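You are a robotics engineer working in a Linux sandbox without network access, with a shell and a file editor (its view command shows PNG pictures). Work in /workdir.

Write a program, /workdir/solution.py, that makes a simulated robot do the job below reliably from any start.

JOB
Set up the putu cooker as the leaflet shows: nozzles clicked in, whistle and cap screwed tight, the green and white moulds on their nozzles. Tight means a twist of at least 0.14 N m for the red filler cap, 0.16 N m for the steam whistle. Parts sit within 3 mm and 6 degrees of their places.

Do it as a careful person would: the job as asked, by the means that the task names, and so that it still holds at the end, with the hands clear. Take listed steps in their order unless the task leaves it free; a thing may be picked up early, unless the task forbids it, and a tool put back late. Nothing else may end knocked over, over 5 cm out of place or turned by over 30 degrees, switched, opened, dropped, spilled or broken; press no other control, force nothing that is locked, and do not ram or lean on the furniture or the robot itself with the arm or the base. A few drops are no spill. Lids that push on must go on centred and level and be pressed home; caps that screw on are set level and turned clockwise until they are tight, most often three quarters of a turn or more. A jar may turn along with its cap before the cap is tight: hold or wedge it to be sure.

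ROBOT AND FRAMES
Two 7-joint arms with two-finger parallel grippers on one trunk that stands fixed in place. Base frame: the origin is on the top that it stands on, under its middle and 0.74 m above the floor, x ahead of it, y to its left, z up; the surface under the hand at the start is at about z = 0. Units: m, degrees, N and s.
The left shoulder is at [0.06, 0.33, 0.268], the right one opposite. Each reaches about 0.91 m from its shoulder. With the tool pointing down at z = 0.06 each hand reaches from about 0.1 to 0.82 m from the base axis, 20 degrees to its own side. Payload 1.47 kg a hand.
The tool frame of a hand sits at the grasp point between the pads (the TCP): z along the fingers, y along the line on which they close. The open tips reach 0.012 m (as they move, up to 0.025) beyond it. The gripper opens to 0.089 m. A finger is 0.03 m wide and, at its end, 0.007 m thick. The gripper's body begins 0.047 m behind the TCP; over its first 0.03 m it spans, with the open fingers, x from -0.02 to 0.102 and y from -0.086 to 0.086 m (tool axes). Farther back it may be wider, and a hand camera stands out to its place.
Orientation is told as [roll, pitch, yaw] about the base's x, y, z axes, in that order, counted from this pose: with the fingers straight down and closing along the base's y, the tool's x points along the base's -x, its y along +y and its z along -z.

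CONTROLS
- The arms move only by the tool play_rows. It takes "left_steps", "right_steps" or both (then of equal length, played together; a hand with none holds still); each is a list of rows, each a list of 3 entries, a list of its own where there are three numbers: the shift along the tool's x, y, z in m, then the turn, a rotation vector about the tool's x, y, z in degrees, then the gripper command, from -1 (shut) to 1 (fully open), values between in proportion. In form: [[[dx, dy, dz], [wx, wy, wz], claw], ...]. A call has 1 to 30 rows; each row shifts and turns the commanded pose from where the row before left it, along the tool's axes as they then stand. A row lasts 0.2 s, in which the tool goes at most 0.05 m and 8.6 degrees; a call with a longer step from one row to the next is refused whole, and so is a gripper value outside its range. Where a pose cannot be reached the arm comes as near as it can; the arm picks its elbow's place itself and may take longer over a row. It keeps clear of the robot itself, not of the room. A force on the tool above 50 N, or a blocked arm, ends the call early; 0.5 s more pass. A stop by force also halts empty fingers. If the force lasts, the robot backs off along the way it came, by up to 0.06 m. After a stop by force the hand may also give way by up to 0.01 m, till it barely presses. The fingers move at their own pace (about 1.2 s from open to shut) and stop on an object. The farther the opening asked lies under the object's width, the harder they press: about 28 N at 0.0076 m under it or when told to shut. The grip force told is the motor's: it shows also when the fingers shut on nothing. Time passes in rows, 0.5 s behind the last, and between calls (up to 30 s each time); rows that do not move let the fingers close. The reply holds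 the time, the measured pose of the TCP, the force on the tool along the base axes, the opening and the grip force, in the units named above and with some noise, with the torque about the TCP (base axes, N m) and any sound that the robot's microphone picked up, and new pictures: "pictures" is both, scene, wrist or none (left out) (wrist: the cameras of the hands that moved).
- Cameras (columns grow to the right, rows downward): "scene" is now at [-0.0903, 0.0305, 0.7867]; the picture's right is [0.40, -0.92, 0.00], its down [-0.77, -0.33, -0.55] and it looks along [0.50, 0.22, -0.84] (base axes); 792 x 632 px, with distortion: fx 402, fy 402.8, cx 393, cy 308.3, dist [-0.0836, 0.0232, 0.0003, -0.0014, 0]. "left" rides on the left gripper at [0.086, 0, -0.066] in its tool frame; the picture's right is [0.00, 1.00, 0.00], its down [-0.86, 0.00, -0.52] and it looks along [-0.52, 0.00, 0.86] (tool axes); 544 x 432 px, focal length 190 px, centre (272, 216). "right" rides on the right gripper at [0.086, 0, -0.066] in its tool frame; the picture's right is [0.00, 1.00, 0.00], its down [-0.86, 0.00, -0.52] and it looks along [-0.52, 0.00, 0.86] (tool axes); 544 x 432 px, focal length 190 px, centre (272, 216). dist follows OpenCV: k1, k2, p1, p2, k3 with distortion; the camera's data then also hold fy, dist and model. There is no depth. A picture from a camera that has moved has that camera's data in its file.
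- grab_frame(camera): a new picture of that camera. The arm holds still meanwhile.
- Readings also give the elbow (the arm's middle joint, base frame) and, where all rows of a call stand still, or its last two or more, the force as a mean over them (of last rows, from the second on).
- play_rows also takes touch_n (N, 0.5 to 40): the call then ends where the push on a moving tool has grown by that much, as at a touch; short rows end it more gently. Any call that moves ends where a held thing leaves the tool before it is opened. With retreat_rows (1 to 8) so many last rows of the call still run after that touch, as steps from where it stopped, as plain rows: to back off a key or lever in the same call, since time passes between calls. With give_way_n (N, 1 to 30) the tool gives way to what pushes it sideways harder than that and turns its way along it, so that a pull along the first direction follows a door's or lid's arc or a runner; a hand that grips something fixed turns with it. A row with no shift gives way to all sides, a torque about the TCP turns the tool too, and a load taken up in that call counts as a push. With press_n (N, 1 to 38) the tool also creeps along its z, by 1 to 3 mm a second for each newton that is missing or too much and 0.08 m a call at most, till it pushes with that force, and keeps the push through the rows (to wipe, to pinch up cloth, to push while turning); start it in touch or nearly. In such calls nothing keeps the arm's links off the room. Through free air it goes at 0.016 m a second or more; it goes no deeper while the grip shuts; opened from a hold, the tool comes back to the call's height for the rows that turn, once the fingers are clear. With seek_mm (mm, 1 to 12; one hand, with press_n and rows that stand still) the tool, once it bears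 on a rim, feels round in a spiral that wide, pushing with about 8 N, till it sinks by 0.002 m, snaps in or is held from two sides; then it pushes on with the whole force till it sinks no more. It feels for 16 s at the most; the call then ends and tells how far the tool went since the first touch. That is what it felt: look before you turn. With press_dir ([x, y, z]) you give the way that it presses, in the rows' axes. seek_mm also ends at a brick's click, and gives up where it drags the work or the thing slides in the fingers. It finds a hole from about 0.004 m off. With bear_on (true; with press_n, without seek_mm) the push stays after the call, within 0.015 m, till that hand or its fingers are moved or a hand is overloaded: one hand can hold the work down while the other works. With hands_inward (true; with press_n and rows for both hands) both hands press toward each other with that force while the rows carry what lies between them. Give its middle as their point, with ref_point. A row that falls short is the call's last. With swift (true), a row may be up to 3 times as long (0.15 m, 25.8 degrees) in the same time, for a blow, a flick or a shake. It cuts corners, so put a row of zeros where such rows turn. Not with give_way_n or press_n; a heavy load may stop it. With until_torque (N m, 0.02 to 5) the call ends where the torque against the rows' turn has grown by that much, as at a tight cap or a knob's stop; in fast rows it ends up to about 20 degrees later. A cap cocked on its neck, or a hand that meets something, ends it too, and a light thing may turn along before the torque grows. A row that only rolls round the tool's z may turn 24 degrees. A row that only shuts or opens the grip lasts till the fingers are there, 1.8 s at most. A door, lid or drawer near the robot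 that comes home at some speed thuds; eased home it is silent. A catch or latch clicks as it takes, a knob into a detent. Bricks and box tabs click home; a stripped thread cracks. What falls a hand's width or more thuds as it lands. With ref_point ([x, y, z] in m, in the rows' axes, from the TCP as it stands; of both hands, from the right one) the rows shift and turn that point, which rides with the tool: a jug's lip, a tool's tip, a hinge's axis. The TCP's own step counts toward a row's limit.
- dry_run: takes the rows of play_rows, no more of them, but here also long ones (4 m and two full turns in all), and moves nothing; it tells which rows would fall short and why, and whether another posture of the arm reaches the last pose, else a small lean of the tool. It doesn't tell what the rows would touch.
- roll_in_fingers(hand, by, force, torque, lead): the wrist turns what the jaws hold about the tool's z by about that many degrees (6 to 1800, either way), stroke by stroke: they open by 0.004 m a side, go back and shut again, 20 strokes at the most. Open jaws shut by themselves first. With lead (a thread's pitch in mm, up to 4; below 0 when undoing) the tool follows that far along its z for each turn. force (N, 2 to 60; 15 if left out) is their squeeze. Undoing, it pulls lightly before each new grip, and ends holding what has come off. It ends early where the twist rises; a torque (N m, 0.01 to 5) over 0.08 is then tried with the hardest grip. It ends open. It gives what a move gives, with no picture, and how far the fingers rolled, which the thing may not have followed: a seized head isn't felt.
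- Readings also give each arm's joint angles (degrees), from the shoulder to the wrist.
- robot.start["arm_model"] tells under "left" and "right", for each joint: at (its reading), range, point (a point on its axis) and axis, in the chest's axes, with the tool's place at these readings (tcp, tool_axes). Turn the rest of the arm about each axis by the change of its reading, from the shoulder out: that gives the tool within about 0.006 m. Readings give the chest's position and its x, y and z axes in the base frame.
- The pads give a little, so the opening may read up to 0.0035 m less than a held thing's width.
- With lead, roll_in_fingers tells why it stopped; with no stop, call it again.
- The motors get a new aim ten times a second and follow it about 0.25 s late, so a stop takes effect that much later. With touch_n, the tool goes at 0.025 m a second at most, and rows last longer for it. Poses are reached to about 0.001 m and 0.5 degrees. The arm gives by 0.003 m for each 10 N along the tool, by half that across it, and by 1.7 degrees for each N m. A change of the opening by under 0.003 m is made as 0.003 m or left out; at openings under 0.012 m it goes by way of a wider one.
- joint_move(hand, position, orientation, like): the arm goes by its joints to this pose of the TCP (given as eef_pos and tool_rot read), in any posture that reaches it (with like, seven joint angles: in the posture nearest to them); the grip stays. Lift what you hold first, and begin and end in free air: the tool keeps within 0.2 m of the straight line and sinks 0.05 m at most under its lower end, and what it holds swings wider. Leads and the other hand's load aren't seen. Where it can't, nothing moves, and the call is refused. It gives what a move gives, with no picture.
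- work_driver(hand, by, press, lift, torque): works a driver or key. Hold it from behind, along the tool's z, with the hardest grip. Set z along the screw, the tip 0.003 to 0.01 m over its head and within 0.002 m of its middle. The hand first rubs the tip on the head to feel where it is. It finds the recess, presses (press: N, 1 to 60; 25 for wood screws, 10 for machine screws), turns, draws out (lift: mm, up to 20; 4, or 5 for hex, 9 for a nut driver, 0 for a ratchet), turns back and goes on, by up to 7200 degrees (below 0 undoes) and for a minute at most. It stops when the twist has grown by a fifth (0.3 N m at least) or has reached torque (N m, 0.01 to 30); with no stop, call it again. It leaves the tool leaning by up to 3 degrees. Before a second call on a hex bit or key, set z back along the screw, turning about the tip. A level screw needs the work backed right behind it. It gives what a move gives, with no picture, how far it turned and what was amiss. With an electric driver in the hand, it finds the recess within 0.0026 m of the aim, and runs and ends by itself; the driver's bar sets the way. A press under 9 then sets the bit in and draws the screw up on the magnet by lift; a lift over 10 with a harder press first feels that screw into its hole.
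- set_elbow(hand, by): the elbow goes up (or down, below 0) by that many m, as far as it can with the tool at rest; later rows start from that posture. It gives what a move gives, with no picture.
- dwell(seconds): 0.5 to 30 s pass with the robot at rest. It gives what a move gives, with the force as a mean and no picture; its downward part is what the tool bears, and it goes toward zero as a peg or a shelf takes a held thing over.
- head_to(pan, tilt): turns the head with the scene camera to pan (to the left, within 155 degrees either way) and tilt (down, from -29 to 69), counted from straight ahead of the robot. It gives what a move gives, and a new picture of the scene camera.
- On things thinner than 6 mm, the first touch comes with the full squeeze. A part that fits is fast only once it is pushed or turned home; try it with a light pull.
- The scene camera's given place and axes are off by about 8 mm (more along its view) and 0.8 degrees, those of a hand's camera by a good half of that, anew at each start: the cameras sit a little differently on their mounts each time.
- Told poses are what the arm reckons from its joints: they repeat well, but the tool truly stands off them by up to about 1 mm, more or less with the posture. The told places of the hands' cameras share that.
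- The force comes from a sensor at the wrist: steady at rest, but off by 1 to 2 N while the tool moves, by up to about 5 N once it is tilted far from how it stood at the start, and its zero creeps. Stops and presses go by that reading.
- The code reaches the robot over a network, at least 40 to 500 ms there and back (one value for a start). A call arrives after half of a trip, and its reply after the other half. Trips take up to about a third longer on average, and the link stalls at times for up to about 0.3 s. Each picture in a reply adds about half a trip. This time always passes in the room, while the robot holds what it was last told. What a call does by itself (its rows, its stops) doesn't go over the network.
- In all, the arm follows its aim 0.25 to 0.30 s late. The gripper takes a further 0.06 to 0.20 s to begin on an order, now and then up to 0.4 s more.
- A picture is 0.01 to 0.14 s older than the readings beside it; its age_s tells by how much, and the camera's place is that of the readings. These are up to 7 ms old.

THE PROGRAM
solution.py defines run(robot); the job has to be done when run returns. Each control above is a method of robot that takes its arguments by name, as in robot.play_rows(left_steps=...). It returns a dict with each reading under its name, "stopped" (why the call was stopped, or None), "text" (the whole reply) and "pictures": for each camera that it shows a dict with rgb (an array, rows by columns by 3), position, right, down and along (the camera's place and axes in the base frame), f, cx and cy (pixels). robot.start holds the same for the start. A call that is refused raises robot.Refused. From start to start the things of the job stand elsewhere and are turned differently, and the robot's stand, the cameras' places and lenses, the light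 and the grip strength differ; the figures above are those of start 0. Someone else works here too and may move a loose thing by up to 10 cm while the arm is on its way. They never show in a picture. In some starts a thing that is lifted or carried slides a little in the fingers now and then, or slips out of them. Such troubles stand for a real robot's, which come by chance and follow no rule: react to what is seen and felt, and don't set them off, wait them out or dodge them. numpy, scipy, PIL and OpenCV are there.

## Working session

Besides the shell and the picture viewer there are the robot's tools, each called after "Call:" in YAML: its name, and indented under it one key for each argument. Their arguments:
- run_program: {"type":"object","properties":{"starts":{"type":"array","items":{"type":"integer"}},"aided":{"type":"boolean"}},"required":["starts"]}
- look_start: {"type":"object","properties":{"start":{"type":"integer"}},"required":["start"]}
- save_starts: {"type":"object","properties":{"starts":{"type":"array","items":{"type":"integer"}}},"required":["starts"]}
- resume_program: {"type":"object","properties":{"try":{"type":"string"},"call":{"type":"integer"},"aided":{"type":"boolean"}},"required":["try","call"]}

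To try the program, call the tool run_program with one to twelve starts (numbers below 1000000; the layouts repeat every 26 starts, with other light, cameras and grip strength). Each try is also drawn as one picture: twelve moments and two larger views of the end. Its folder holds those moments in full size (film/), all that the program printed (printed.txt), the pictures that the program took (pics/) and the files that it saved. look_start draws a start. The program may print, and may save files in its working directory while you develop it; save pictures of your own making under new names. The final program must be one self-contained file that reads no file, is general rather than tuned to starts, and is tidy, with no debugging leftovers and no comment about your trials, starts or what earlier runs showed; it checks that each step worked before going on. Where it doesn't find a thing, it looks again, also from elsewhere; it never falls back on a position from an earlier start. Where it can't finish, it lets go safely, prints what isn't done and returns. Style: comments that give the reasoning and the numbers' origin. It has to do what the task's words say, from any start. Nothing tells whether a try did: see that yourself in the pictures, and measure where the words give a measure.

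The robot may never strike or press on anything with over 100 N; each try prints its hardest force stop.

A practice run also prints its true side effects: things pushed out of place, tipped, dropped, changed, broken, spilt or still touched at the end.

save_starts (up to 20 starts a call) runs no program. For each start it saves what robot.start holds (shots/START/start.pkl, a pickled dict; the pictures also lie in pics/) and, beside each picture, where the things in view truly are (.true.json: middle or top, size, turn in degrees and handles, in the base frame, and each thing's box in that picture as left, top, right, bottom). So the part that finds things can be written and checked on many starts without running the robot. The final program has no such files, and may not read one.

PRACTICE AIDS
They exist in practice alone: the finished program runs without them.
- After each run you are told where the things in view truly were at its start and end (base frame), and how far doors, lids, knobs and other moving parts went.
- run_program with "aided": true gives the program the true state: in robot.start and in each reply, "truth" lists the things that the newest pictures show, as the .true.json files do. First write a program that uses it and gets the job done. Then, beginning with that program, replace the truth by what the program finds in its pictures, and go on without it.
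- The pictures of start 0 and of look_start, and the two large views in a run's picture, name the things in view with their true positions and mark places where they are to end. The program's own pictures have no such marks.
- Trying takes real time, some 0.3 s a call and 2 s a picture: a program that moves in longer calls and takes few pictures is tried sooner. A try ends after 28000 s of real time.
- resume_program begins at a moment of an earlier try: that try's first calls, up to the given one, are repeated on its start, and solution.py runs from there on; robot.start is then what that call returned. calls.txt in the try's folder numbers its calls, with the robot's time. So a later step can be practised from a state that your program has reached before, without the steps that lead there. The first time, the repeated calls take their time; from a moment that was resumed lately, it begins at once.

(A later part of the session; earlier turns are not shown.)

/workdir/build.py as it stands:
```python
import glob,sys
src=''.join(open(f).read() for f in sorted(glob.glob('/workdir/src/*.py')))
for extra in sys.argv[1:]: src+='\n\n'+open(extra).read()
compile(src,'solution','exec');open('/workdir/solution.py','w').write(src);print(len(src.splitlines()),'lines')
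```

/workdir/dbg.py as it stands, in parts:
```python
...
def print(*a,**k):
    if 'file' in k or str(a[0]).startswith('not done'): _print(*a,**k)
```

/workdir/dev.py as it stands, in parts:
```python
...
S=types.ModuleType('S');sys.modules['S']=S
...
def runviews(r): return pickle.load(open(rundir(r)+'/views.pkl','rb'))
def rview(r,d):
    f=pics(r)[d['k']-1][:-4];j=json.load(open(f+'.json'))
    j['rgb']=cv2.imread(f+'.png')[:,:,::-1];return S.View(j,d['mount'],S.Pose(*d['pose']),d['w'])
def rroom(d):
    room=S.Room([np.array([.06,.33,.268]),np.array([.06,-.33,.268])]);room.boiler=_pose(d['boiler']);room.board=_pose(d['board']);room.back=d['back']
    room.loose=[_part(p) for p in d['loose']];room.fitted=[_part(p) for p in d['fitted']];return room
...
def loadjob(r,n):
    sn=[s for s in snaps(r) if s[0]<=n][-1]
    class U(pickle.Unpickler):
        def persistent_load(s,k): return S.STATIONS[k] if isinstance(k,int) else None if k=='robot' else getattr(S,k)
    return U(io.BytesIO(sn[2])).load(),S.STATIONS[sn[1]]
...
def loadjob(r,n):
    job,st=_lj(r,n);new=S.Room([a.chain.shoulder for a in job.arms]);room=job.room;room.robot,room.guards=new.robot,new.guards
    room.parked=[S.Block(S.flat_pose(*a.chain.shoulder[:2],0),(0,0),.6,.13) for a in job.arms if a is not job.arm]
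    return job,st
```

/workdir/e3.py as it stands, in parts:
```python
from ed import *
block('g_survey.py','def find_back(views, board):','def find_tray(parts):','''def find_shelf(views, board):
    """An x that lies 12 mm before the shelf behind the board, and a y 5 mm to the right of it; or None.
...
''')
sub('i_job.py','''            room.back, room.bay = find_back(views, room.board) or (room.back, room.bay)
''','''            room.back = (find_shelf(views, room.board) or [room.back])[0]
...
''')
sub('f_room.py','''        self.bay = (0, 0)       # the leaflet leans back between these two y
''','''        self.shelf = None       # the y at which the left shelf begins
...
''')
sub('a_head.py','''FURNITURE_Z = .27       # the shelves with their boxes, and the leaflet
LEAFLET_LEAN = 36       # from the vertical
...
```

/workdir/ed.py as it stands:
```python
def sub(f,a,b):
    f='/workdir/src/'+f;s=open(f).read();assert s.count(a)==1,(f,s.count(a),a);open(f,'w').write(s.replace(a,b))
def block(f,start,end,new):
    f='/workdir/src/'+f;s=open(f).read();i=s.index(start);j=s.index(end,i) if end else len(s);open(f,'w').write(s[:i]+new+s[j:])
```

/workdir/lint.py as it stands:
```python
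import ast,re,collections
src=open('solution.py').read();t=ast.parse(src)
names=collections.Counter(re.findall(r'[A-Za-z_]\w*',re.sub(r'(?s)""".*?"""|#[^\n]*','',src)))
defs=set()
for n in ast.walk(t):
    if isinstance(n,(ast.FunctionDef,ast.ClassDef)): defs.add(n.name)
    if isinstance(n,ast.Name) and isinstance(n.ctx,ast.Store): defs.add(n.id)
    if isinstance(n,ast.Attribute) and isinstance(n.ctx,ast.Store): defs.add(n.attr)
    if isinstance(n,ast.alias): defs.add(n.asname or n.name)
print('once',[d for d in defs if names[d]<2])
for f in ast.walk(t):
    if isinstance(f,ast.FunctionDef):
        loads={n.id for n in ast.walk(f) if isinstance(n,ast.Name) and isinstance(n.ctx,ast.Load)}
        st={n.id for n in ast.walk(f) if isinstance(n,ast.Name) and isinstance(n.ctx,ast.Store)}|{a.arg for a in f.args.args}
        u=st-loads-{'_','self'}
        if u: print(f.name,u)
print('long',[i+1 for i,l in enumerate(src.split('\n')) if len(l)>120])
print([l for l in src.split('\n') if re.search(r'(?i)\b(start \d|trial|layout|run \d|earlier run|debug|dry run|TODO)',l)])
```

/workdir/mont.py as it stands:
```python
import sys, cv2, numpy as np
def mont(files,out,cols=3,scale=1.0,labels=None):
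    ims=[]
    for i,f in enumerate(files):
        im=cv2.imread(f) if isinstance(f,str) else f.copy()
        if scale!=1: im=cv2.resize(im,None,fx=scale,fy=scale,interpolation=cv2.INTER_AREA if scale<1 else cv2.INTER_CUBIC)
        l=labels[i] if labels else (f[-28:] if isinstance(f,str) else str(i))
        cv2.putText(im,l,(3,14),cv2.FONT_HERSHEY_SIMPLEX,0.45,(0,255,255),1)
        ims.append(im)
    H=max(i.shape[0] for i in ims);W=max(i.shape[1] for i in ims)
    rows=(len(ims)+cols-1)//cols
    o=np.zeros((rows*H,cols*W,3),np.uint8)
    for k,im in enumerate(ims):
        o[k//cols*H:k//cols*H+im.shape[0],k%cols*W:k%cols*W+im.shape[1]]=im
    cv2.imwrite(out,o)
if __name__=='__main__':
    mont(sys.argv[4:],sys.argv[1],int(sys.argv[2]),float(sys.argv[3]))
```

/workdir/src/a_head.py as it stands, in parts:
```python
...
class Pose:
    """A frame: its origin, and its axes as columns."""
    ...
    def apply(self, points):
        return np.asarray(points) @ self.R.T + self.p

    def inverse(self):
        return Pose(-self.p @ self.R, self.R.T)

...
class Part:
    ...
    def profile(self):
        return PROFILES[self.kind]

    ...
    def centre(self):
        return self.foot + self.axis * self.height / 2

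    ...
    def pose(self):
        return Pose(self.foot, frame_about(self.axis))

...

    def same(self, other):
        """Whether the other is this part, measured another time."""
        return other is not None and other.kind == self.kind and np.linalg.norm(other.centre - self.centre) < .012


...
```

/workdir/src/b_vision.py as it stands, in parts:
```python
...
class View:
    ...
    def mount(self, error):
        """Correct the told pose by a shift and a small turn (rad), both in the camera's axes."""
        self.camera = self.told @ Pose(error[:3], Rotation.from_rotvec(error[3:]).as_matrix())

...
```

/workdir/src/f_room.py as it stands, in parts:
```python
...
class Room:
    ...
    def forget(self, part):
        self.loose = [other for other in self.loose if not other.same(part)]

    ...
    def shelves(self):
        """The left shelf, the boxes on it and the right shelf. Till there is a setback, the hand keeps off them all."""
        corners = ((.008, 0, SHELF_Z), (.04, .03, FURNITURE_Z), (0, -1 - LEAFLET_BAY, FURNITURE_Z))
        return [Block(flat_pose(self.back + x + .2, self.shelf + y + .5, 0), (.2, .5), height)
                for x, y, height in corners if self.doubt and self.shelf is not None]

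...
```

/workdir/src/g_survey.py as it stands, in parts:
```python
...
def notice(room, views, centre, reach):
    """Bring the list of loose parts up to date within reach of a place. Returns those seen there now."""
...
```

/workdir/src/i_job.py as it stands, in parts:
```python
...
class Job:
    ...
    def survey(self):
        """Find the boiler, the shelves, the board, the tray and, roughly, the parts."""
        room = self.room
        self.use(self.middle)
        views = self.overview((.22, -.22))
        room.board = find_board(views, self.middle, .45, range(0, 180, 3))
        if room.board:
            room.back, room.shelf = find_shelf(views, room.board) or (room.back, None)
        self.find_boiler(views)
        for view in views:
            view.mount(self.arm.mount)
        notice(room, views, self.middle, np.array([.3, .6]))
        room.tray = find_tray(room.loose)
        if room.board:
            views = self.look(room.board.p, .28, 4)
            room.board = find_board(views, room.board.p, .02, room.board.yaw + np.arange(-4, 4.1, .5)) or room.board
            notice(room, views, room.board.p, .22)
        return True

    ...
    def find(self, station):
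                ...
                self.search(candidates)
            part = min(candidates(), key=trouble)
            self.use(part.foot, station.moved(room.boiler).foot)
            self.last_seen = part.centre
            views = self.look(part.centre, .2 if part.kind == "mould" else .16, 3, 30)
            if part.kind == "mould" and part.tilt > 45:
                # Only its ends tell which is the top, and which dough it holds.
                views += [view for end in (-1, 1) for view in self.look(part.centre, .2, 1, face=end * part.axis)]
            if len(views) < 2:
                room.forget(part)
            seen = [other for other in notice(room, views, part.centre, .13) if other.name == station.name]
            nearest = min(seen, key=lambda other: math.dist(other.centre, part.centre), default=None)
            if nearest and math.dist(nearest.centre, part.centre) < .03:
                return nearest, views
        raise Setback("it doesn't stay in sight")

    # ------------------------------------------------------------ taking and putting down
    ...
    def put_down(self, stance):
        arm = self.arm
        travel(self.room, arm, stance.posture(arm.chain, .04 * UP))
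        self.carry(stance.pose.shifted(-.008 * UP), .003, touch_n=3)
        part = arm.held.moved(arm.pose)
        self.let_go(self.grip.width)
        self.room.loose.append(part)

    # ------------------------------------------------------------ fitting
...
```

```bash
cd /workdir && python3 - <<'E'
from ed import *
sub('i_job.py','''        room = self.room

        def candidates():
            return [part for part in room.loose if part.kind == station.kind and part.dough in (station.dough, "")]
''','''        room, unseen = self.room, []

        def candidates():
            return [part for part in room.loose
                    if part.kind == station.kind and part.dough in (station.dough, "") and part not in unseen]
''')
sub('i_job.py','''            if len(views) < 2:
                room.forget(part)
''','')
sub('i_job.py','''                return nearest, views
''','''                return nearest, views
            unseen.append(part)
''')
sub('a_head.py','''    def same(self, other):''','''    def encloses(self, point):
        x, y, z = self.pose.inverse().apply(point)
        return math.hypot(x, y) < np.interp(z, self.profile[:, 1], self.profile[:, 0], left=0, right=0)

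    def same(self, other):''')
sub('g_survey.py','''            room.loose.append(part)
    # Parts that hide''','''            # A piece of it may have passed for a smaller part before.
            room.loose = [other for other in room.loose if not part.encloses(other.centre)] + [part]
    # Parts that hide''')
E
sed -n 20,45p dev.py; for s in 26 34 31 39; do grep -h " survey" runs/03[34]_start$s/log.txt | cut -c1-520; done
```

```text
    if at is None: return im
    c=(v.project(at)*zoom).astype(int);return S.cut(im,c-size//2,(size,size),0)
STARTS=[1,2,3,5,7,8,10,14]
def data(s): return pickle.load(open(f'/workdir/data/D{s}.pkl','rb'))
def view(d,m=np.zeros(6)): return S.View(d['pic'],m,S.Pose(d['p'],d['R']),d['w'])
def alltruth(D):
    th={}
    for d in D:
        for t in d['truth']: th[(t['name'],tuple(np.round(t['centre'],2)))]=t
    return list(th.values())
def one(D,n): return [t for t in alltruth(D) if t['name']==n][0]

def _part(t): return None if t is None else S.Part(*t)
def _pose(t): return None if t is None else S.Pose(*t)
def rundir(r): return glob.glob(f'/workdir/runs/{r}*')[0]
def runviews(r): return pickle.load(open(rundir(r)+'/views.pkl','rb'))
def rview(r,d):
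    f=pics(r)[d['k']-1][:-4];j=json.load(open(f+'.json'))
    j['rgb']=cv2.imread(f+'.png')[:,:,::-1];return S.View(j,d['mount'],S.Pose(*d['pose']),d['w'])
def rroom(d):
    room=S.Room([np.array([.06,.33,.268]),np.array([.06,-.33,.268])]);room.boiler=_pose(d['boiler']);room.board=_pose(d['board']);room.back=d['back']
    room.loose=[_part(p) for p in d['loose']];room.fitted=[_part(p) for p in d['fitted']];return room
def pics(r): return sorted((f for f in glob.glob(rundir(r)+'/pics/*.png') if '/000_' not in f),key=lambda f:int(f.split('/')[-1].split('_')[0]))
import io
def snaps(r): return pickle.load(open(rundir(r)+'/snaps.pkl','rb'))
def loadjob(r,n):
[32 p13 60s] survey B[0.3818 0.1488] 88.36 err[ 0.8 -0.2] back 0.541 tray [ 0.4246 -0.1074  0.    ] 9 [('green mould', [0.387, -0.15, 0.042], 0), ('green mould', [0.382, -0.07, 0.044], 0), ('white mould', [0.462, -0.065, 0.04], 0), ('whistle', [0.195, 0.531, 0.023], 99), ('nozzle', [0.212, 0.463, 0.028], 0), ('nozzle', [0.406, 0.366, 0.029], 0), ('nozzle', [0.473, 0.493, 0.029], 0), ('cap', [0.306, 0.461, 0.021], 35), ('nozzle', [0.319, 0.544, 0.029], 0)]
[35 p13 71s] survey B[0.2388 0.4783] -87.00 err[-0.2 -0.7] back 0.396 tray [0.2601 0.2191 0.    ] 10 [('green mould', [0.219, 0.257, 0.043], 0), ('whistle', [0.228, 0.184, 0.04], 14), ('white mould', [0.298, 0.261, 0.042], 0), ('white mould', [0.301, 0.181, 0.044], 0), ('nozzle', [0.034, 0.74, 0.017], 0), ('nozzle', [0.178, 0.785, 0.026], 34), ('whistle', [0.232, 0.693, 0.022], 95), ('cap', [0.129, 0.653, 0.018], 0), ('nozzle', [0.088, 0.912, 0.017], 0), ('nozzle', [0.341, 0.862, 0.017], 0)]
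[35 p13 60s] survey B[0.3411 0.0397] -21.92 err[ 0.1 -0.3] back 0.552 tray [ 0.4348 -0.2041  0.    ] 9 [('white mould', [0.477, -0.167, 0.044], 0), ('green mould', [0.398, -0.163, 0.042], 0), ('green mould', [0.393, -0.241, 0.046], 0), ('nozzle', [0.278, 0.262, 0.029], 0), ('nozzle', [0.348, 0.22, 0.029], 0), ('nozzle', [0.374, 0.301, 0.029], 0), ('nozzle', [0.43, 0.436, 0.03], 0), ('whistle', [0.184, 0.34, 0.019], 105), ('cap', [0.46, 0.357, 0.02], 0)]
[35 p13 76s] survey B[0.3838 0.0477] -89.08 err[ 0.8 -0.3] back 0.549 tray [ 0.4365 -0.2221  0.    ] 9 [('green mould', [0.4, -0.179, 0.042], 0), ('white mould', [0.48, -0.186, 0.041], 3), ('green mould', [0.395, -0.259, 0.043], 0), ('nozzle', [0.179, 0.319, 0.019], 0), ('whistle', [0.206, 0.221, 0.022], 98), ('cap', [0.327, 0.245, 0.02], 0), ('nozzle', [0.391, 0.361, 0.03], 0), ('nozzle', [0.494, 0.272, 0.018], 0), ('nozzle', [0.31, 0.454, 0.02], 0)]
```

```bash
cd /workdir && cat > t48.py <<'E'
from dev import *
# replay the survey's first notice
for r in sys.argv[1:]:
    V=runviews(r);d=V[9];room=rroom(d);room.loose=[];room.board=S.Pose(*d['board'])
    views=[rview(r,x) for x in V[:4]]
    for v in views: v.mount(d['mount'])
    job,_=loadjob(r,100)
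    S.notice(room,views,job.middle,np.array([.3,.6]));print(r,[(p.name,p.centre.round(3).tolist(),round(p.tilt)) for p in room.loose])
E
python3 t48.py 037_start94 037_start42
```

```text
037_start94 [('nozzle', [0.311, 0.244, 0.021], 148), ('green mould', [0.393, -0.179, 0.041], 0), ('nozzle', [0.408, 0.332, 0.028], 0), ('nozzle', [0.336, 0.434, 0.029], 0), ('cap', [0.237, 0.435, 0.019], 0), ('whistle', [0.182, 0.372, 0.023], 98), ('white mould', [0.467, -0.206, 0.041], 0), ('nozzle', [0.519, 0.162, 0.015], 125), ('white mould', [0.439, -0.282, 0.04], 0), ('green mould', [0.364, -0.255, 0.041], 0)]
037_start42 [('green mould', [0.391, -0.18, 0.042], 0), ('white mould', [0.466, -0.208, 0.042], 0), ('nozzle', [0.407, 0.331, 0.026], 0), ('nozzle', [0.31, 0.24, 0.026], 29), ('white mould', [0.439, -0.282, 0.04], 0), ('cap', [0.236, 0.434, 0.02], 29), ('whistle', [0.181, 0.372, 0.022], 96), ('green mould', [0.363, -0.255, 0.042], 0)]
```

```bash
cd /workdir && python3 - <<'E'
from ed import *
sub('f_room.py','''"""The left shelf, the boxes on it and the right shelf. Till there is a setback, the hand keeps off them all."""''','''"""The left shelf, the boxes on it and the right shelf. Till a setback, one plain wall stands for them."""''')
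E
python3 build.py && python3 lint.py; python3 build.py dbg.py
```

```text
2214 lines
once ['__matmul__', 'run']
fitting_options {'cost'}
long []
[]
2325 lines
```

Call:
run_program:
  starts: [43,44,45,46,47,48,49,50,51,52,53,54]
  aided: true

```text
start 43: the program ran to its end; ended at 1495 s after 696 calls; force stops 0; side effects: none; picture: runs/038_start43/film.png
truly, at the start (base frame, m): putu boiler middle [0.356, 0.081, 0.052], turned -88.0 degrees; bamboo mould of green dough middle [0.401, -0.119, 0.042], turned -94.0 degrees; bamboo mould of white dough middle [0.481, -0.124, 0.042], turned -94.0 degrees; bamboo mould of white dough middle [0.476, -0.204, 0.042], turned -94.0 degrees; bamboo mould of green dough middle [0.396, -0.199, 0.042], turned -94.0 degrees; steam nozzle middle [0.19, 0.33, 0.029], turned -95.0 degrees; steam nozzle middle [0.247, 0.299, 0.029], turned -32.0 degrees; steam nozzle middle [0.378, 0.399, 0.029], turned 114.0 degrees; steam nozzle middle [0.346, 0.277, 0.029], turned -118.0 degrees; red filler cap middle [0.256, 0.472, 0.019], turned -151.0 degrees; steam whistle middle [0.357, 0.47, 0.021], turned 179.0 degrees; packed snack box middle [0.651, 0.35, 0.229], turned -90.0 degrees; leaflet middle [0.643, -0.06, 0.133], turned -90.0 degrees; packed snack box middle [0.661, 0.348, 0.174], turned -92.0 degrees; nozzle board middle [0.335, 0.373, 0.012], turned -94.0 degrees; mould tray middle [0.438, -0.161, 0.007], turned -94.0 degrees
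truly, at the end (base frame, m): putu boiler middle [0.356, 0.081, 0.052], turned -88.0 degrees; bamboo mould of green dough middle [0.396, 0.082, 0.14], turned -123.0 degrees; bamboo mould of white dough middle [0.394, 0.153, 0.14], turned -11.0 degrees; bamboo mould of white dough middle [0.316, 0.08, 0.14], turned 131.0 degrees; bamboo mould of green dough middle [0.313, 0.152, 0.14], turned 41.0 degrees; steam nozzle middle [0.313, 0.152, 0.106], turned -128.0 degrees; steam nozzle middle [0.396, 0.083, 0.106], turned 58.0 degrees; steam nozzle middle [0.316, 0.08, 0.106], turned 45.0 degrees; steam nozzle middle [0.393, 0.155, 0.106], turned 46.0 degrees; red filler cap middle [0.317, 0.008, 0.094], turned -72.0 degrees; steam whistle middle [0.404, 0.011, 0.121], turned -68.0 degrees; red checked towel middle [0.101, -0.582, 0.023], its own corners [[0.197, -0.528, 0.01], [0.129, -0.606, 0.001], [0.009, -0.67, 0.001], [0.134, -0.528, 0.02]], 20% lying open

start 44: the program ran to its end; ended at 1317 s after 605 calls; force stops 0; side effects: none; picture: runs/038_start44/film.png
truly, at the start (base frame, m): putu boiler middle [0.372, 0.034, 0.052], turned -89.0 degrees; bamboo mould of green dough middle [0.39, -0.204, 0.042], turned -84.0 degrees; bamboo mould of white dough middle [0.47, -0.196, 0.042], turned -84.0 degrees; bamboo mould of white dough middle [0.478, -0.275, 0.042], turned -84.0 degrees; bamboo mould of green dough middle [0.399, -0.284, 0.042], turned -84.0 degrees; steam nozzle middle [0.351, 0.261, 0.029], turned 78.0 degrees; steam nozzle middle [0.209, 0.352, 0.029], turned -115.0 degrees; steam nozzle middle [0.214, 0.23, 0.029], turned -176.0 degrees; steam nozzle middle [0.429, 0.406, 0.029], turned -120.0 degrees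; red filler cap middle [0.21, 0.423, 0.019], turned 11.0 degrees; steam whistle middle [0.404, 0.2, 0.018], turned 20.0 degrees; packed snack box middle [0.651, 0.3, 0.229], turned -90.0 degrees; packed snack box middle [0.661, 0.298, 0.174], turned -92.0 degrees; leaflet middle [0.643, -0.11, 0.133], turned -90.0 degrees; mould tray middle [0.434, -0.24, 0.007], turned -84.0 degrees; nozzle board middle [0.335, 0.325, 0.012], turned -90.0 degrees
truly, at the end (base frame, m): putu boiler middle [0.371, 0.033, 0.052], turned -90.0 degrees; bamboo mould of green dough middle [0.412, 0.034, 0.14], turned 156.0 degrees; bamboo mould of white dough middle [0.412, 0.106, 0.14], turned 6.0 degrees; bamboo mould of white dough middle [0.332, 0.034, 0.14], turned 66.0 degrees; bamboo mould of green dough middle [0.331, 0.106, 0.14], turned 25.0 degrees; steam nozzle middle [0.411, 0.105, 0.106], turned 3.0 degrees; steam nozzle middle [0.331, 0.105, 0.106], turned -41.0 degrees; steam nozzle middle [0.411, 0.033, 0.106], turned -12.0 degrees; steam nozzle middle [0.331, 0.033, 0.106], turned -150.0 degrees; red filler cap middle [0.329, -0.039, 0.094], turned -139.0 degrees; steam whistle middle [0.416, -0.039, 0.121], turned -1.0 degrees; red checked towel middle [0.101, -0.631, 0.023], its own corners [[0.197, -0.578, 0.01], [0.129, -0.656, 0.001], [0.009, -0.72, 0.001], [0.134, -0.578, 0.02]], 20% lying open

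start 45: the program ran to its end; ended at 1506 s after 802 calls; force stops 1, the hardest at 50 N; side effects: none; picture: runs/038_start45/film.png
truly, at the start (base frame, m): putu boiler middle [0.33, 0.035, 0.052], turned -89.0 degrees; bamboo mould of green dough middle [0.394, -0.166, 0.042], turned -100.0 degrees; bamboo mould of white dough middle [0.472, -0.18, 0.042], turned -100.0 degrees; bamboo mould of white dough middle [0.458, -0.259, 0.042], turned -100.0 degrees; bamboo mould of green dough middle [0.38, -0.245, 0.042], turned -100.0 degrees; steam nozzle middle [0.466, 0.335, 0.029], turned -81.0 degrees; steam nozzle middle [0.183, 0.352, 0.019], turned -125.0 degrees; steam nozzle middle [0.334, 0.462, 0.019], turned -27.0 degrees; steam nozzle middle [0.459, 0.272, 0.029], turned -4.0 degrees; red filler cap middle [0.42, 0.212, 0.019], turned 156.0 degrees; steam whistle middle [0.206, 0.41, 0.021], turned 171.0 degrees; packed snack box middle [0.651, 0.3, 0.229], turned -90.0 degrees; packed snack box middle [0.655, 0.496, 0.174], turned -87.0 degrees; packed snack box middle [0.661, 0.298, 0.174], turned -92.0 degrees; packed snack box middle [0.66, 0.354, 0.028], turned -92.0 degrees; packed snack box middle [0.659, 0.685, 0.229], turned -87.0 degrees
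truly, at the end (base frame, m): putu boiler middle [0.329, 0.035, 0.052], turned -89.0 degrees; bamboo mould of green dough middle [0.369, 0.037, 0.14], turned 144.0 degrees; bamboo mould of white dough middle [0.369, 0.109, 0.14], turned -55.0 degrees; bamboo mould of white dough middle [0.289, 0.036, 0.14], turned 125.0 degrees; bamboo mould of green dough middle [0.288, 0.108, 0.14], turned 35.0 degrees; steam nozzle middle [0.369, 0.036, 0.106], turned 159.0 degrees; steam nozzle middle [0.288, 0.107, 0.106], turned 29.0 degrees; steam nozzle middle [0.289, 0.035, 0.106], turned 154.0 degrees; steam nozzle middle [0.368, 0.108, 0.106], turned -5.0 degrees; red filler cap middle [0.288, -0.037, 0.094], turned 139.0 degrees; steam whistle middle [0.375, -0.036, 0.121], turned 82.0 degrees; red checked towel middle [0.101, -0.632, 0.023], its own corners [[0.197, -0.578, 0.01], [0.129, -0.656, 0.001], [0.009, -0.72, 0.001], [0.134, -0.578, 0.02]], 20% lying open

start 46: the program ran to its end; ended at 1406 s after 576 calls; force stops 0; side effects: none; picture: runs/038_start46/film.png
truly, at the start (base frame, m): putu boiler middle [0.343, 0.035, 0.052], turned -87.0 degrees; bamboo mould of green dough middle [0.393, -0.189, 0.042], turned -86.0 degrees; bamboo mould of white dough middle [0.473, -0.183, 0.042], turned -86.0 degrees; bamboo mould of white dough middle [0.479, -0.262, 0.042], turned -86.0 degrees; bamboo mould of green dough middle [0.399, -0.268, 0.042], turned -86.0 degrees; steam nozzle middle [0.348, 0.427, 0.029], turned 69.0 degrees; steam nozzle middle [0.219, 0.259, 0.027], turned -43.0 degrees; steam nozzle middle [0.195, 0.333, 0.029], turned -157.0 degrees; steam nozzle middle [0.266, 0.397, 0.027], turned -101.0 degrees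; red filler cap middle [0.355, 0.223, 0.019], turned -107.0 degrees; steam whistle middle [0.43, 0.238, 0.021], turned -31.0 degrees; packed snack box middle [0.651, 0.3, 0.229], turned -90.0 degrees; packed snack box middle [0.661, 0.298, 0.174], turned -92.0 degrees; nozzle board middle [0.335, 0.325, 0.012], turned -90.0 degrees; leaflet middle [0.643, -0.093, 0.133], turned -91.0 degrees; mould tray middle [0.436, -0.226, 0.007], turned -86.0 degrees
truly, at the end (base frame, m): putu boiler middle [0.343, 0.035, 0.052], turned -87.0 degrees; bamboo mould of green dough middle [0.383, 0.038, 0.14], turned 154.0 degrees; bamboo mould of white dough middle [0.38, 0.11, 0.14], turned -11.0 degrees; bamboo mould of white dough middle [0.304, 0.034, 0.14], turned 140.0 degrees; bamboo mould of green dough middle [0.3, 0.105, 0.14], turned 50.0 degrees; steam nozzle middle [0.383, 0.037, 0.106], turned -92.0 degrees; steam nozzle middle [0.38, 0.109, 0.106], turned 29.0 degrees; steam nozzle middle [0.3, 0.105, 0.106], turned 111.0 degrees; steam nozzle middle [0.303, 0.033, 0.106], turned 12.0 degrees; red filler cap middle [0.305, -0.039, 0.094], turned 29.0 degrees; steam whistle middle [0.392, -0.035, 0.121], turned 99.0 degrees; red checked towel middle [0.101, -0.631, 0.023], its own corners [[0.197, -0.578, 0.01], [0.129, -0.656, 0.001], [0.009, -0.72, 0.001], [0.134, -0.578, 0.02]], 20% lying open

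start 47: the program ran to its end; ended at 1236 s after 577 calls; force stops 0; side effects: none; picture: runs/038_start47/film.png
truly, at the start (base frame, m): putu boiler middle [0.345, 0.031, 0.052], turned 13.0 degrees; bamboo mould of green dough middle [0.386, -0.145, 0.042], turned -92.0 degrees; bamboo mould of white dough middle [0.466, -0.149, 0.042], turned -92.0 degrees; bamboo mould of white dough middle [0.463, -0.228, 0.042], turned -92.0 degrees; bamboo mould of green dough middle [0.383, -0.225, 0.042], turned -92.0 degrees; steam nozzle middle [0.393, 0.22, 0.029], turned 137.0 degrees; steam nozzle middle [0.294, 0.265, 0.029], turned -29.0 degrees; steam nozzle middle [0.292, 0.2, 0.029], turned 5.0 degrees; steam nozzle middle [0.354, 0.43, 0.029], turned 47.0 degrees; red filler cap middle [0.447, 0.318, 0.019], turned -95.0 degrees; steam whistle middle [0.461, 0.184, 0.016], turned -90.0 degrees; packed snack box middle [0.651, 0.3, 0.229], turned -90.0 degrees; packed snack box middle [0.661, 0.298, 0.174], turned -92.0 degrees; nozzle board middle [0.339, 0.314, 0.012], turned -90.0 degrees; mould tray middle [0.425, -0.187, 0.007], turned -92.0 degrees; leaflet middle [0.646, -0.135, 0.133], turned -93.0 degrees
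truly, at the end (base frame, m): putu boiler middle [0.345, 0.03, 0.052], turned 13.0 degrees; bamboo mould of green dough middle [0.337, 0.069, 0.14], turned -107.0 degrees; bamboo mould of white dough middle [0.267, 0.053, 0.14], turned 28.0 degrees; bamboo mould of white dough middle [0.354, -0.009, 0.14], turned 148.0 degrees; bamboo mould of green dough middle [0.285, -0.024, 0.14], turned 148.0 degrees; steam nozzle middle [0.336, 0.069, 0.106], turned -149.0 degrees; steam nozzle middle [0.284, -0.025, 0.106], turned -179.0 degrees; steam nozzle middle [0.266, 0.053, 0.106], turned -86.0 degrees; steam nozzle middle [0.354, -0.009, 0.106], turned -30.0 degrees; red filler cap middle [0.425, 0.006, 0.094], turned 55.0 degrees; steam whistle middle [0.405, 0.09, 0.121], turned 96.0 degrees; red checked towel middle [0.101, -0.632, 0.023], its own corners [[0.197, -0.578, 0.01], [0.129, -0.656, 0.001], [0.009, -0.72, 0.001], [0.134, -0.578, 0.02]], 20% lying open

start 48: the program ran to its end; ended at 1180 s after 520 calls; force stops 0; side effects: none; picture: runs/038_start48/film.png
truly, at the start (base frame, m): putu boiler middle [0.373, 0.134, 0.052], turned -171.0 degrees; bamboo mould of green dough middle [0.367, -0.089, 0.042], turned -77.0 degrees; bamboo mould of white dough middle [0.445, -0.071, 0.042], turned -77.0 degrees; bamboo mould of white dough middle [0.463, -0.149, 0.042], turned -77.0 degrees; bamboo mould of green dough middle [0.385, -0.167, 0.042], turned -77.0 degrees; steam nozzle middle [0.26, 0.543, 0.029], turned 114.0 degrees; steam nozzle middle [0.407, 0.471, 0.029], turned 158.0 degrees; steam nozzle middle [0.394, 0.326, 0.029], turned 39.0 degrees; steam nozzle middle [0.326, 0.325, 0.029], turned -131.0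 degrees; red filler cap middle [0.226, 0.335, 0.019], turned -139.0 degrees; steam whistle middle [0.427, 0.553, 0.016], turned 98.0 degrees; packed snack box middle [0.651, 0.4, 0.229], turned -90.0 degrees; packed snack box middle [0.661, 0.398, 0.174], turned -92.0 degrees; packed snack box middle [0.655, 0.596, 0.174], turned -87.0 degrees; leaflet middle [0.646, 0.035, 0.133], turned -90.0 degrees; nozzle board middle [0.351, 0.424, 0.012], turned -95.0 degrees
truly, at the end (base frame, m): putu boiler middle [0.373, 0.134, 0.052], turned -171.0 degrees; bamboo mould of green dough middle [0.379, 0.094, 0.14], turned 73.0 degrees; bamboo mould of white dough middle [0.45, 0.106, 0.14], turned -62.0 degrees; bamboo mould of white dough middle [0.367, 0.174, 0.14], turned -17.0 degrees; bamboo mould of green dough middle [0.438, 0.184, 0.14], turned -32.0 degrees; steam nozzle middle [0.367, 0.174, 0.106], turned 128.0 degrees; steam nozzle middle [0.438, 0.185, 0.106], turned -170.0 degrees; steam nozzle middle [0.45, 0.106, 0.106], turned 10.0 degrees; steam nozzle middle [0.379, 0.095, 0.106], turned -102.0 degrees; red filler cap middle [0.295, 0.165, 0.094], turned 148.0 degrees; steam whistle middle [0.309, 0.079, 0.121], turned -127.0 degrees; red checked towel middle [0.101, -0.532, 0.023], its own corners [[0.197, -0.478, 0.01], [0.129, -0.556, 0.001], [0.009, -0.62, 0.001], [0.134, -0.478, 0.02]], 20% lying open

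start 49: the program ran to its end; ended at 1334 s after 595 calls; force stops 0; side effects: none; picture: runs/038_start49/film.png
truly, at the start (base frame, m): putu boiler middle [0.345, 0.04, 0.052], turned -90.0 degrees; bamboo mould of green dough middle [0.392, -0.18, 0.042], turned -85.0 degrees; bamboo mould of white dough middle [0.472, -0.172, 0.042], turned -85.0 degrees; bamboo mould of white dough middle [0.479, -0.252, 0.042], turned -85.0 degrees; bamboo mould of green dough middle [0.399, -0.259, 0.042], turned -85.0 degrees; steam nozzle middle [0.218, 0.244, 0.029], turned -39.0 degrees; steam nozzle middle [0.467, 0.27, 0.029], turned -5.0 degrees; steam nozzle middle [0.39, 0.375, 0.029], turned -155.0 degrees; steam nozzle middle [0.2, 0.367, 0.029], turned 108.0 degrees; red filler cap middle [0.244, 0.433, 0.019], turned 36.0 degrees; steam whistle middle [0.408, 0.239, 0.021], turned 43.0 degrees; packed snack box middle [0.651, 0.3, 0.229], turned -90.0 degrees; packed snack box middle [0.661, 0.298, 0.174], turned -92.0 degrees; nozzle board middle [0.342, 0.348, 0.012], turned -88.0 degrees; mould tray middle [0.435, -0.216, 0.007], turned -85.0 degrees; leaflet middle [0.643, -0.11, 0.133], turned -90.0 degrees
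truly, at the end (base frame, m): putu boiler middle [0.345, 0.04, 0.052], turned -90.0 degrees; bamboo mould of green dough middle [0.386, 0.04, 0.14], turned 151.0 degrees; bamboo mould of white dough middle [0.386, 0.112, 0.14], turned 21.0 degrees; bamboo mould of white dough middle [0.306, 0.04, 0.14], turned 59.0 degrees; bamboo mould of green dough middle [0.305, 0.113, 0.14], turned 50.0 degrees; steam nozzle middle [0.385, 0.112, 0.106], turned -161.0 degrees; steam nozzle middle [0.385, 0.04, 0.106], turned -37.0 degrees; steam nozzle middle [0.305, 0.112, 0.106], turned -67.0 degrees; steam nozzle middle [0.305, 0.04, 0.106], turned -133.0 degrees; red filler cap middle [0.303, -0.032, 0.094], turned 46.0 degrees; steam whistle middle [0.39, -0.032, 0.121], turned 71.0 degrees; red checked towel middle [0.101, -0.632, 0.023], its own corners [[0.197, -0.578, 0.01], [0.129, -0.656, 0.001], [0.009, -0.72, 0.001], [0.134, -0.578, 0.02]], 20% lying open

start 50: the program ran to its end; ended at 1195 s after 549 calls; force stops 1, the hardest at 50 N; side effects: none; picture: runs/038_start50/film.png
truly, at the start (base frame, m): putu boiler middle [0.321, 0.154, 0.052], turned 168.0 degrees; bamboo mould of green dough middle [0.376, -0.099, 0.042], turned -82.0 degrees; bamboo mould of white dough middle [0.455, -0.088, 0.042], turned -82.0 degrees; bamboo mould of white dough middle [0.467, -0.167, 0.042], turned -82.0 degrees; bamboo mould of green dough middle [0.388, -0.178, 0.042], turned -82.0 degrees; steam nozzle middle [0.404, 0.325, 0.029], turned 38.0 degrees; steam nozzle middle [0.272, 0.537, 0.029], turned -91.0 degrees; steam nozzle middle [0.343, 0.513, 0.029], turned -84.0 degrees; steam nozzle middle [0.349, 0.421, 0.029],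 turned -54.0 degrees; red filler cap middle [0.485, 0.503, 0.019], turned -146.0 degrees; steam whistle middle [0.414, 0.563, 0.016], turned 29.0 degrees; leaflet middle [0.638, -0.053, 0.133], turned -91.0 degrees; mould tray middle [0.421, -0.133, 0.007], turned -82.0 degrees; packed snack box middle [0.651, 0.4, 0.229], turned -90.0 degrees; nozzle board middle [0.346, 0.422, 0.012], turned -87.0 degrees; packed snack box middle [0.655, 0.596, 0.174], turned -87.0 degrees
truly, at the end (base frame, m): putu boiler middle [0.32, 0.154, 0.052], turned 168.0 degrees; bamboo mould of green dough middle [0.312, 0.114, 0.14], turned 128.0 degrees; bamboo mould of white dough middle [0.382, 0.099, 0.14], turned -97.0 degrees; bamboo mould of white dough middle [0.329, 0.193, 0.14], turned 38.0 degrees; bamboo mould of green dough middle [0.4, 0.178, 0.14], turned -52.0 degrees; steam nozzle middle [0.382, 0.099, 0.106], turned 66.0 degrees; steam nozzle middle [0.329, 0.193, 0.106], turned 134.0 degrees; steam nozzle middle [0.399, 0.178, 0.106], turned -116.0 degrees; steam nozzle middle [0.312, 0.115, 0.106], turned 81.0 degrees; red filler cap middle [0.259, 0.21, 0.094], turned 170.0 degrees; steam whistle middle [0.241, 0.125, 0.121], turned -157.0 degrees; red checked towel middle [0.101, -0.532, 0.023], its own corners [[0.197, -0.478, 0.01], [0.129, -0.556, 0.001], [0.009, -0.62, 0.001], [0.134, -0.478, 0.02]], 20% lying open

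start 51: the program ran to its end; ended at 1370 s after 592 calls; force stops 0; side effects: none; picture: runs/038_start51/film.png
truly, at the start (base frame, m): putu boiler middle [0.343, 0.034, 0.052], turned -89.0 degrees; bamboo mould of green dough middle [0.384, -0.193, 0.042], turned -81.0 degrees; bamboo mould of white dough middle [0.463, -0.181, 0.042], turned -81.0 degrees; bamboo mould of white dough middle [0.476, -0.26, 0.042], turned -81.0 degrees; bamboo mould of green dough middle [0.397, -0.272, 0.042], turned -81.0 degrees; steam nozzle middle [0.252, 0.458, 0.019], turned -91.0 degrees; steam nozzle middle [0.273, 0.211, 0.029], turned 165.0 degrees; steam nozzle middle [0.473, 0.376, 0.029], turned 168.0 degrees; steam nozzle middle [0.217, 0.38, 0.029], turned 138.0 degrees; red filler cap middle [0.329, 0.315, 0.019], turned -163.0 degrees; steam whistle middle [0.437, 0.252, 0.021], turned 124.0 degrees; packed snack box middle [0.651, 0.3, 0.229], turned -90.0 degrees; packed snack box middle [0.661, 0.298, 0.174], turned -92.0 degrees; nozzle board middle [0.336, 0.325, 0.012], turned -90.0 degrees; leaflet middle [0.649, -0.122, 0.133], turned -88.0 degrees; mould tray middle [0.43, -0.227, 0.007], turned -81.0 degrees
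truly, at the end (base frame, m): putu boiler middle [0.344, 0.034, 0.052], turned -89.0 degrees; bamboo mould of green dough middle [0.384, 0.035, 0.14], turned 144.0 degrees; bamboo mould of white dough middle [0.384, 0.106, 0.14], turned 24.0 degrees; bamboo mould of white dough middle [0.304, 0.034, 0.14], turned 144.0 degrees; bamboo mould of green dough middle [0.304, 0.106, 0.14], turned 54.0 degrees; steam nozzle middle [0.304, 0.033, 0.106], turned 89.0 degrees; steam nozzle middle [0.383, 0.106, 0.106], turned -45.0 degrees; steam nozzle middle [0.384, 0.034, 0.106], turned 123.0 degrees; steam nozzle middle [0.303, 0.105, 0.106], turned -72.0 degrees; red filler cap middle [0.302, -0.039, 0.094], turned 58.0 degrees; steam whistle middle [0.389, -0.038, 0.121], turned -69.0 degrees; red checked towel middle [0.101, -0.632, 0.023], its own corners [[0.197, -0.578, 0.01], [0.129, -0.656, 0.001], [0.009, -0.72, 0.001], [0.134, -0.578, 0.02]], 20% lying open

start 52: the program ran to its end; ended at 1183 s after 533 calls; force stops 0; side effects: none; picture: runs/038_start52/film.png
truly, at the start (base frame, m): putu boiler middle [0.381, 0.149, 0.052], turned 88.0 degrees; bamboo mould of green dough middle [0.38, -0.069, 0.042], turned -86.0 degrees; bamboo mould of white dough middle [0.46, -0.064, 0.042], turned -86.0 degrees; bamboo mould of white dough middle [0.465, -0.143, 0.042], turned -86.0 degrees; bamboo mould of green dough middle [0.386, -0.149, 0.042], turned -86.0 degrees; steam nozzle middle [0.405, 0.366, 0.029], turned 83.0 degrees; steam nozzle middle [0.473, 0.493, 0.029], turned 93.0 degrees; steam nozzle middle [0.212, 0.463, 0.029], turned 90.0 degrees; steam nozzle middle [0.319, 0.544, 0.029], turned 48.0 degrees;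 red filler cap middle [0.305, 0.46, 0.019], turned -83.0 degrees; steam whistle middle [0.195, 0.531, 0.021], turned 69.0 degrees; leaflet middle [0.653, -0.074, 0.133], turned -90.0 degrees; mould tray middle [0.423, -0.106, 0.007], turned -86.0 degrees; packed snack box middle [0.651, 0.4, 0.229], turned -90.0 degrees
truly, at the end (base frame, m): putu boiler middle [0.381, 0.149, 0.052], turned 88.0 degrees; bamboo mould of green dough middle [0.341, 0.151, 0.14], turned -26.0 degrees; bamboo mould of white dough middle [0.338, 0.079, 0.14], turned 109.0 degrees; bamboo mould of white dough middle [0.422, 0.148, 0.14], turned -131.0 degrees; bamboo mould of green dough middle [0.419, 0.076, 0.14], turned -131.0 degrees; steam nozzle middle [0.338, 0.079, 0.106], turned 69.0 degrees; steam nozzle middle [0.418, 0.076, 0.106], turned 33.0 degrees; steam nozzle middle [0.341, 0.151, 0.106], turned 90.0 degrees; steam nozzle middle [0.421, 0.148, 0.106], turned -42.0 degrees; red filler cap middle [0.425, 0.22, 0.094], turned -125.0 degrees; steam whistle middle [0.338, 0.223, 0.121], turned 128.0 degrees; red checked towel middle [0.101, -0.531, 0.023], its own corners [[0.197, -0.478, 0.01], [0.129, -0.556, 0.001], [0.009, -0.62, 0.001], [0.134, -0.478, 0.02]], 20% lying open

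start 53: the program ran to its end; ended at 1440 s after 697 calls; force stops 1, the hardest at 50 N; side effects: none; picture: runs/038_start53/film.png
truly, at the start (base frame, m): putu boiler middle [0.349, 0.036, 0.052], turned -91.0 degrees; bamboo mould of green dough middle [0.387, -0.198, 0.042], turned -88.0 degrees; bamboo mould of white dough middle [0.467, -0.195, 0.042], turned -88.0 degrees; bamboo mould of white dough middle [0.47, -0.275, 0.042], turned -88.0 degrees; bamboo mould of green dough middle [0.39, -0.278, 0.042], turned -88.0 degrees; steam nozzle middle [0.32, 0.341, 0.027], turned -130.0 degrees; steam nozzle middle [0.485, 0.28, 0.029], turned -37.0 degrees; steam nozzle middle [0.267, 0.229, 0.029], turned -138.0 degrees; steam nozzle middle [0.313, 0.474, 0.017], turned -107.0 degrees; red filler cap middle [0.378, 0.228, 0.019], turned 22.0 degrees; steam whistle middle [0.378, 0.456, 0.017], turned 67.0 degrees; packed snack box middle [0.651, 0.3, 0.229], turned -90.0 degrees; packed snack box middle [0.661, 0.298, 0.174], turned -92.0 degrees; nozzle board middle [0.348, 0.326, 0.012], turned -95.0 degrees; packed snack box middle [0.654, 0.496, 0.174], turned -87.0 degrees; packed snack box middle [0.66, 0.354, 0.028], turned -92.0 degrees
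truly, at the end (base frame, m): putu boiler middle [0.349, 0.036, 0.052], turned -92.0 degrees; bamboo mould of green dough middle [0.39, 0.035, 0.14], turned 150.0 degrees; bamboo mould of white dough middle [0.392, 0.108, 0.14], turned 24.0 degrees; bamboo mould of white dough middle [0.31, 0.038, 0.14], turned 62.0 degrees; bamboo mould of green dough middle [0.312, 0.109, 0.14], turned 51.0 degrees; steam nozzle middle [0.389, 0.035, 0.106], turned -63.0 degrees; steam nozzle middle [0.309, 0.037, 0.106], turned 13.0 degrees; steam nozzle middle [0.391, 0.107, 0.106], turned 27.0 degrees; steam nozzle middle [0.311, 0.109, 0.106], turned -135.0 degrees; red filler cap middle [0.305, -0.035, 0.094], turned 158.0 degrees; steam whistle middle [0.392, -0.037, 0.121], turned 119.0 degrees; red checked towel middle [0.101, -0.631, 0.023], its own corners [[0.197, -0.578, 0.01], [0.129, -0.656, 0.001], [0.009, -0.72, 0.001], [0.134, -0.578, 0.02]], 20% lying open

start 54: the program ran to its end; ended at 1835 s after 975 calls; force stops 0; side effects: none; picture: runs/038_start54/film.png
truly, at the start (base frame, m): putu boiler middle [0.344, 0.082, 0.052], turned -93.0 degrees; bamboo mould of green dough middle [0.383, -0.127, 0.042], turned -91.0 degrees; bamboo mould of white dough middle [0.463, -0.129, 0.042], turned -91.0 degrees; bamboo mould of white dough middle [0.461, -0.209, 0.042], turned -91.0 degrees; bamboo mould of green dough middle [0.381, -0.207, 0.042], turned -91.0 degrees; steam nozzle middle [0.336, 0.276, 0.029], turned 94.0 degrees; steam nozzle middle [0.237, 0.369, 0.029], turned 165.0 degrees; steam nozzle middle [0.203, 0.258, 0.029], turned 65.0 degrees; red filler cap middle [0.486, 0.438, 0.017], turned -71.0 degrees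; steam whistle middle [0.455, 0.26, 0.021], turned -35.0 degrees; packed snack box middle [0.651, 0.35, 0.229], turned -90.0 degrees; packed snack box middle [0.661, 0.348, 0.174], turned -92.0 degrees; nozzle board middle [0.335, 0.375, 0.012], turned -90.0 degrees; packed snack box middle [0.655, 0.546, 0.174], turned -87.0 degrees; leaflet middle [0.642, -0.075, 0.133], turned -94.0 degrees; packed snack box middle [0.66, 0.404, 0.028], turned -92.0 degrees
truly, at the end (base frame, m): putu boiler middle [0.343, 0.085, 0.052], turned -94.0 degrees; bamboo mould of green dough middle [0.382, 0.082, 0.14], turned -121.0 degrees; bamboo mould of white dough middle [0.387, 0.154, 0.14], turned -76.0 degrees; bamboo mould of white dough middle [0.302, 0.087, 0.14], turned 43.0 degrees; bamboo mould of green dough middle [0.306, 0.159, 0.14], turned 44.0 degrees; steam nozzle middle [0.387, 0.154, 0.106], turned -103.0 degrees; steam nozzle middle [0.307, 0.159, 0.106], turned 60.0 degrees; steam nozzle middle [0.382, 0.082, 0.106], turned 172.0 degrees; steam nozzle middle [0.303, 0.087, 0.106], turned -148.0 degrees; red filler cap middle [0.296, 0.016, 0.094], turned -150.0 degrees; steam whistle middle [0.383, 0.01, 0.121], turned -6.0 degrees; red checked towel middle [0.101, -0.582, 0.023], its own corners [[0.197, -0.528, 0.01], [0.129, -0.606, 0.001], [0.009, -0.67, 0.001], [0.134, -0.528, 0.02]], 20% lying open
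```

```bash
cd /workdir; for f in runs/038_start*/log.txt; do echo "== $f"; grep -E "SETBACK|STOPPED|REFUSED|PUSHED|heard (thud|crack)" $f | cut -c1-170; done
```

```text
== runs/038_start43/log.txt
[293 p60 746s]    heard thud joint_move
[293 p60 746s]    STOPPED joint_move stopped (left hand): the held thing left the tool; the commanded pose is now the measured one
[293 p60 746s] SETBACK  w 0.0 nozzle the arm was stopped on its way: stopped (left hand): the held thing left the tool; the commanded pose is now the measured one @ ['del
[322 p68 797s]    STOPPED joint_move stopped (left hand): the held thing left the tool; the commanded pose is now the measured one
[322 p68 797s] SETBACK  w 0.0 nozzle the arm was stopped on its way: stopped (left hand): the held thing left the tool; the commanded pose is now the measured one @ ['del
[456 p94 1055s]    STOPPED play_rows stopped in row 5 (left hand): the held thing left the tool; the commanded pose is now the measured one
[457 p94 1057s] SETBACK  w 0.0 nozzle it slipped out of the fingers @ ['pick_up', 'carry']
== runs/038_start44/log.txt
[350 p68 832s]    STOPPED play_rows stopped in row 5 (left hand): the held thing left the tool; the commanded pose is now the measured one
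[351 p68 834s] SETBACK  w 0.0 nozzle it slipped out of the fingers @ ['pick_up', 'carry']
== runs/038_start45/log.txt
[60 p17 113s]    STOPPED play_rows stopped in row 3 (left hand): the held thing left the tool; the commanded pose is now the measured one
[60 p17 113s] SETBACK  w 0.0032 cap the arm was stopped on its way: stopped in row 3 (left hand): the held thing left the tool; the commanded pose is now the measured one
[204 p27 290s] SETBACK  w 0.0355 cap it doesn't go onto its station @ ['deliver', 'set_on']
[286 p41 516s] SETBACK  w 0.0 whistle it slipped out of the fingers @ ['pick_up', 'carry']
[287 p41 517s]    STOPPED joint_move stopped (left hand): the held thing left the tool; the commanded pose is now the measured one
[309 p48 550s]    STOPPED play_rows stopped in row 5 (left hand): the held thing left the tool; the commanded pose is now the measured one
[310 p48 552s] SETBACK  w 0.0 whistle it slipped out of the fingers @ ['pick_up', 'carry']
[333 p56 588s]    STOPPED play_rows stopped in row 5 (left hand): the held thing left the tool; the commanded pose is now the measured one
[334 p56 590s] SETBACK  w 0.0 whistle it slipped out of the fingers @ ['pick_up', 'carry']
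[567 p98 1082s]    STOPPED play_rows stopped in row 2 (left hand): the held thing left the tool; the commanded pose is now the measured one
[568 p98 1085s]    STOPPED play_rows stopped in row 15 (left hand): the force on the tool passed its limit at 50 N (the readings are from after the stop); the commanded p
== runs/038_start46/log.txt
== runs/038_start47/log.txt
[302 p55 745s]    STOPPED play_rows stopped in row 2 (left hand): the held thing left the tool; the commanded pose is now the measured one
== runs/038_start48/log.txt
== runs/038_start49/log.txt
== runs/038_start50/log.txt
[309 p61 746s]    STOPPED play_rows stopped in row 15 (left hand): the force on the tool passed its limit at 50 N (the readings are from after the stop); the commanded po
== runs/038_start51/log.txt
[54 p17 113s] SETBACK  w 0.0482 cap the fingers didn't close on it as they should @ ['pick_up']
== runs/038_start52/log.txt
== runs/038_start53/log.txt
[398 p64 873s] SETBACK  w 0.0344 nozzle it doesn't stand on its station @ ['inspect']
[430 p72 936s]    STOPPED play_rows stopped in row 16 (left hand): the force on the tool passed its limit at 50 N (the readings are from after the stop); the commanded po
== runs/038_start54/log.txt
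[182 p19 276s] SETBACK  w 0.0357 cap it doesn't go onto its station @ ['deliver', 'set_on']
[360 p32 538s] SETBACK  w 0.0357 cap it doesn't go onto its station @ ['deliver', 'deliver', 'set_on']
[486 p50 866s] SETBACK  w 0.0273 whistle the fingers met something @ ['pick_up', 'go_in']
[509 p54 905s] SETBACK  w 0.0273 whistle the fingers met something @ ['pick_up', 'go_in']
```

```bash
cd /workdir && for s in 45 50 53; do echo == $s; grep -B4 -A3 -E "STOPPED.*(force|50)" runs/038_start$s/log.txt | cut -c1-200; done
```

```text
== 45
[558 p97 1062s]  inspect nozzle 0.0922 score 0.89 err[ 0.2  0.2 -0. ] tilt 0.0/2 B[0.329  0.0346] -89.34 err[-0.  -0.4]
[566 p98 1081s]   touch 20 False foot 0.0926 [-0.3  2.7  2.3]
[567 p98 1082s]    STOPPED play_rows stopped in row 2 (left hand): the held thing left the tool; the commanded pose is now the measured one
[568 p98 1085s]    heard snap play_rows
[568 p98 1085s]    STOPPED play_rows stopped in row 15 (left hand): the force on the tool passed its limit at 50 N (the readings are from after the stop); the commanded pose is now the measured one
[568 p98 1085s]   touch 30 False foot 0.0875 [0.1 0.6 0.6]
[568 p98 1085s]   touch 30 False foot 0.0875 [0.1 0.6 0.6]
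[575 p100 1096s]  inspect nozzle 0.087 score 0.92 err[-0.  -0.7 -0.2] tilt 0.0/0 B[0.3288 0.0347] -89.34 err[-0.2 -0.3]
== 50
[292 p58 712s]   touch 15 False foot 0.0924 [ 2.5  0.8 -0.2]
[300 p60 724s]  inspect nozzle 0.0921 score 0.62 err[-1.  -0.7 -0.1] tilt 0.0/5 B[0.3201 0.1537] 167.59 err[ 0.1 -0.3]
[308 p61 743s]   touch 20 False foot 0.0926 [ 0.1 -0.4  0.8]
[309 p61 746s]    heard snap play_rows
[309 p61 746s]    STOPPED play_rows stopped in row 15 (left hand): the force on the tool passed its limit at 50 N (the readings are from after the stop); the commanded pose is now the measured one
[309 p61 746s]   touch 30 False foot 0.0878 [ 0.3 -0.2  0.4]
[316 p63 758s]  inspect nozzle 0.0872 score 0.85 err[-0.3 -0.7 -0. ] tilt 0.0/0 B[0.3198 0.1534] 167.78 err[-0.2 -0.6]
[324 p66 770s] found nozzle [0.2717 0.5371 0.0286] 0 err[-0.3  0.1 -0.4] tilt 0.0/0
== 53
[417 p69 912s]   touch 15 False foot 0.092 [-0.1  0.5  0.6]
[423 p71 920s]  inspect nozzle 0.0921 score 0.79 err[-0.1  0.6 -0.1] tilt 0.0/3 B[0.3486 0.0354] -91.83 err[-0.4 -0.6]
[429 p72 932s]   touch 20 False foot 0.0931 [0.8 0.1 0.1]
[430 p72 936s]    heard snap play_rows
[430 p72 936s]    STOPPED play_rows stopped in row 16 (left hand): the force on the tool passed its limit at 50 N (the readings are from after the stop); the commanded pose is now the measured one
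[430 p72 936s]   touch 30 False foot 0.0885 [-0.1  0.2  0.4]
[436 p74 945s]  inspect nozzle 0.0866 score 0.9 err[ 0.1 -0.5 -0.6] tilt 0.0/0 B[0.3488 0.0353] -91.81 err[-0.2 -0.7]
[445 p77 961s] found nozzle [0.4576 0.3458 0.0261] 125 err[ 0.6 -0.2  0.1] tilt 124.8/123
```

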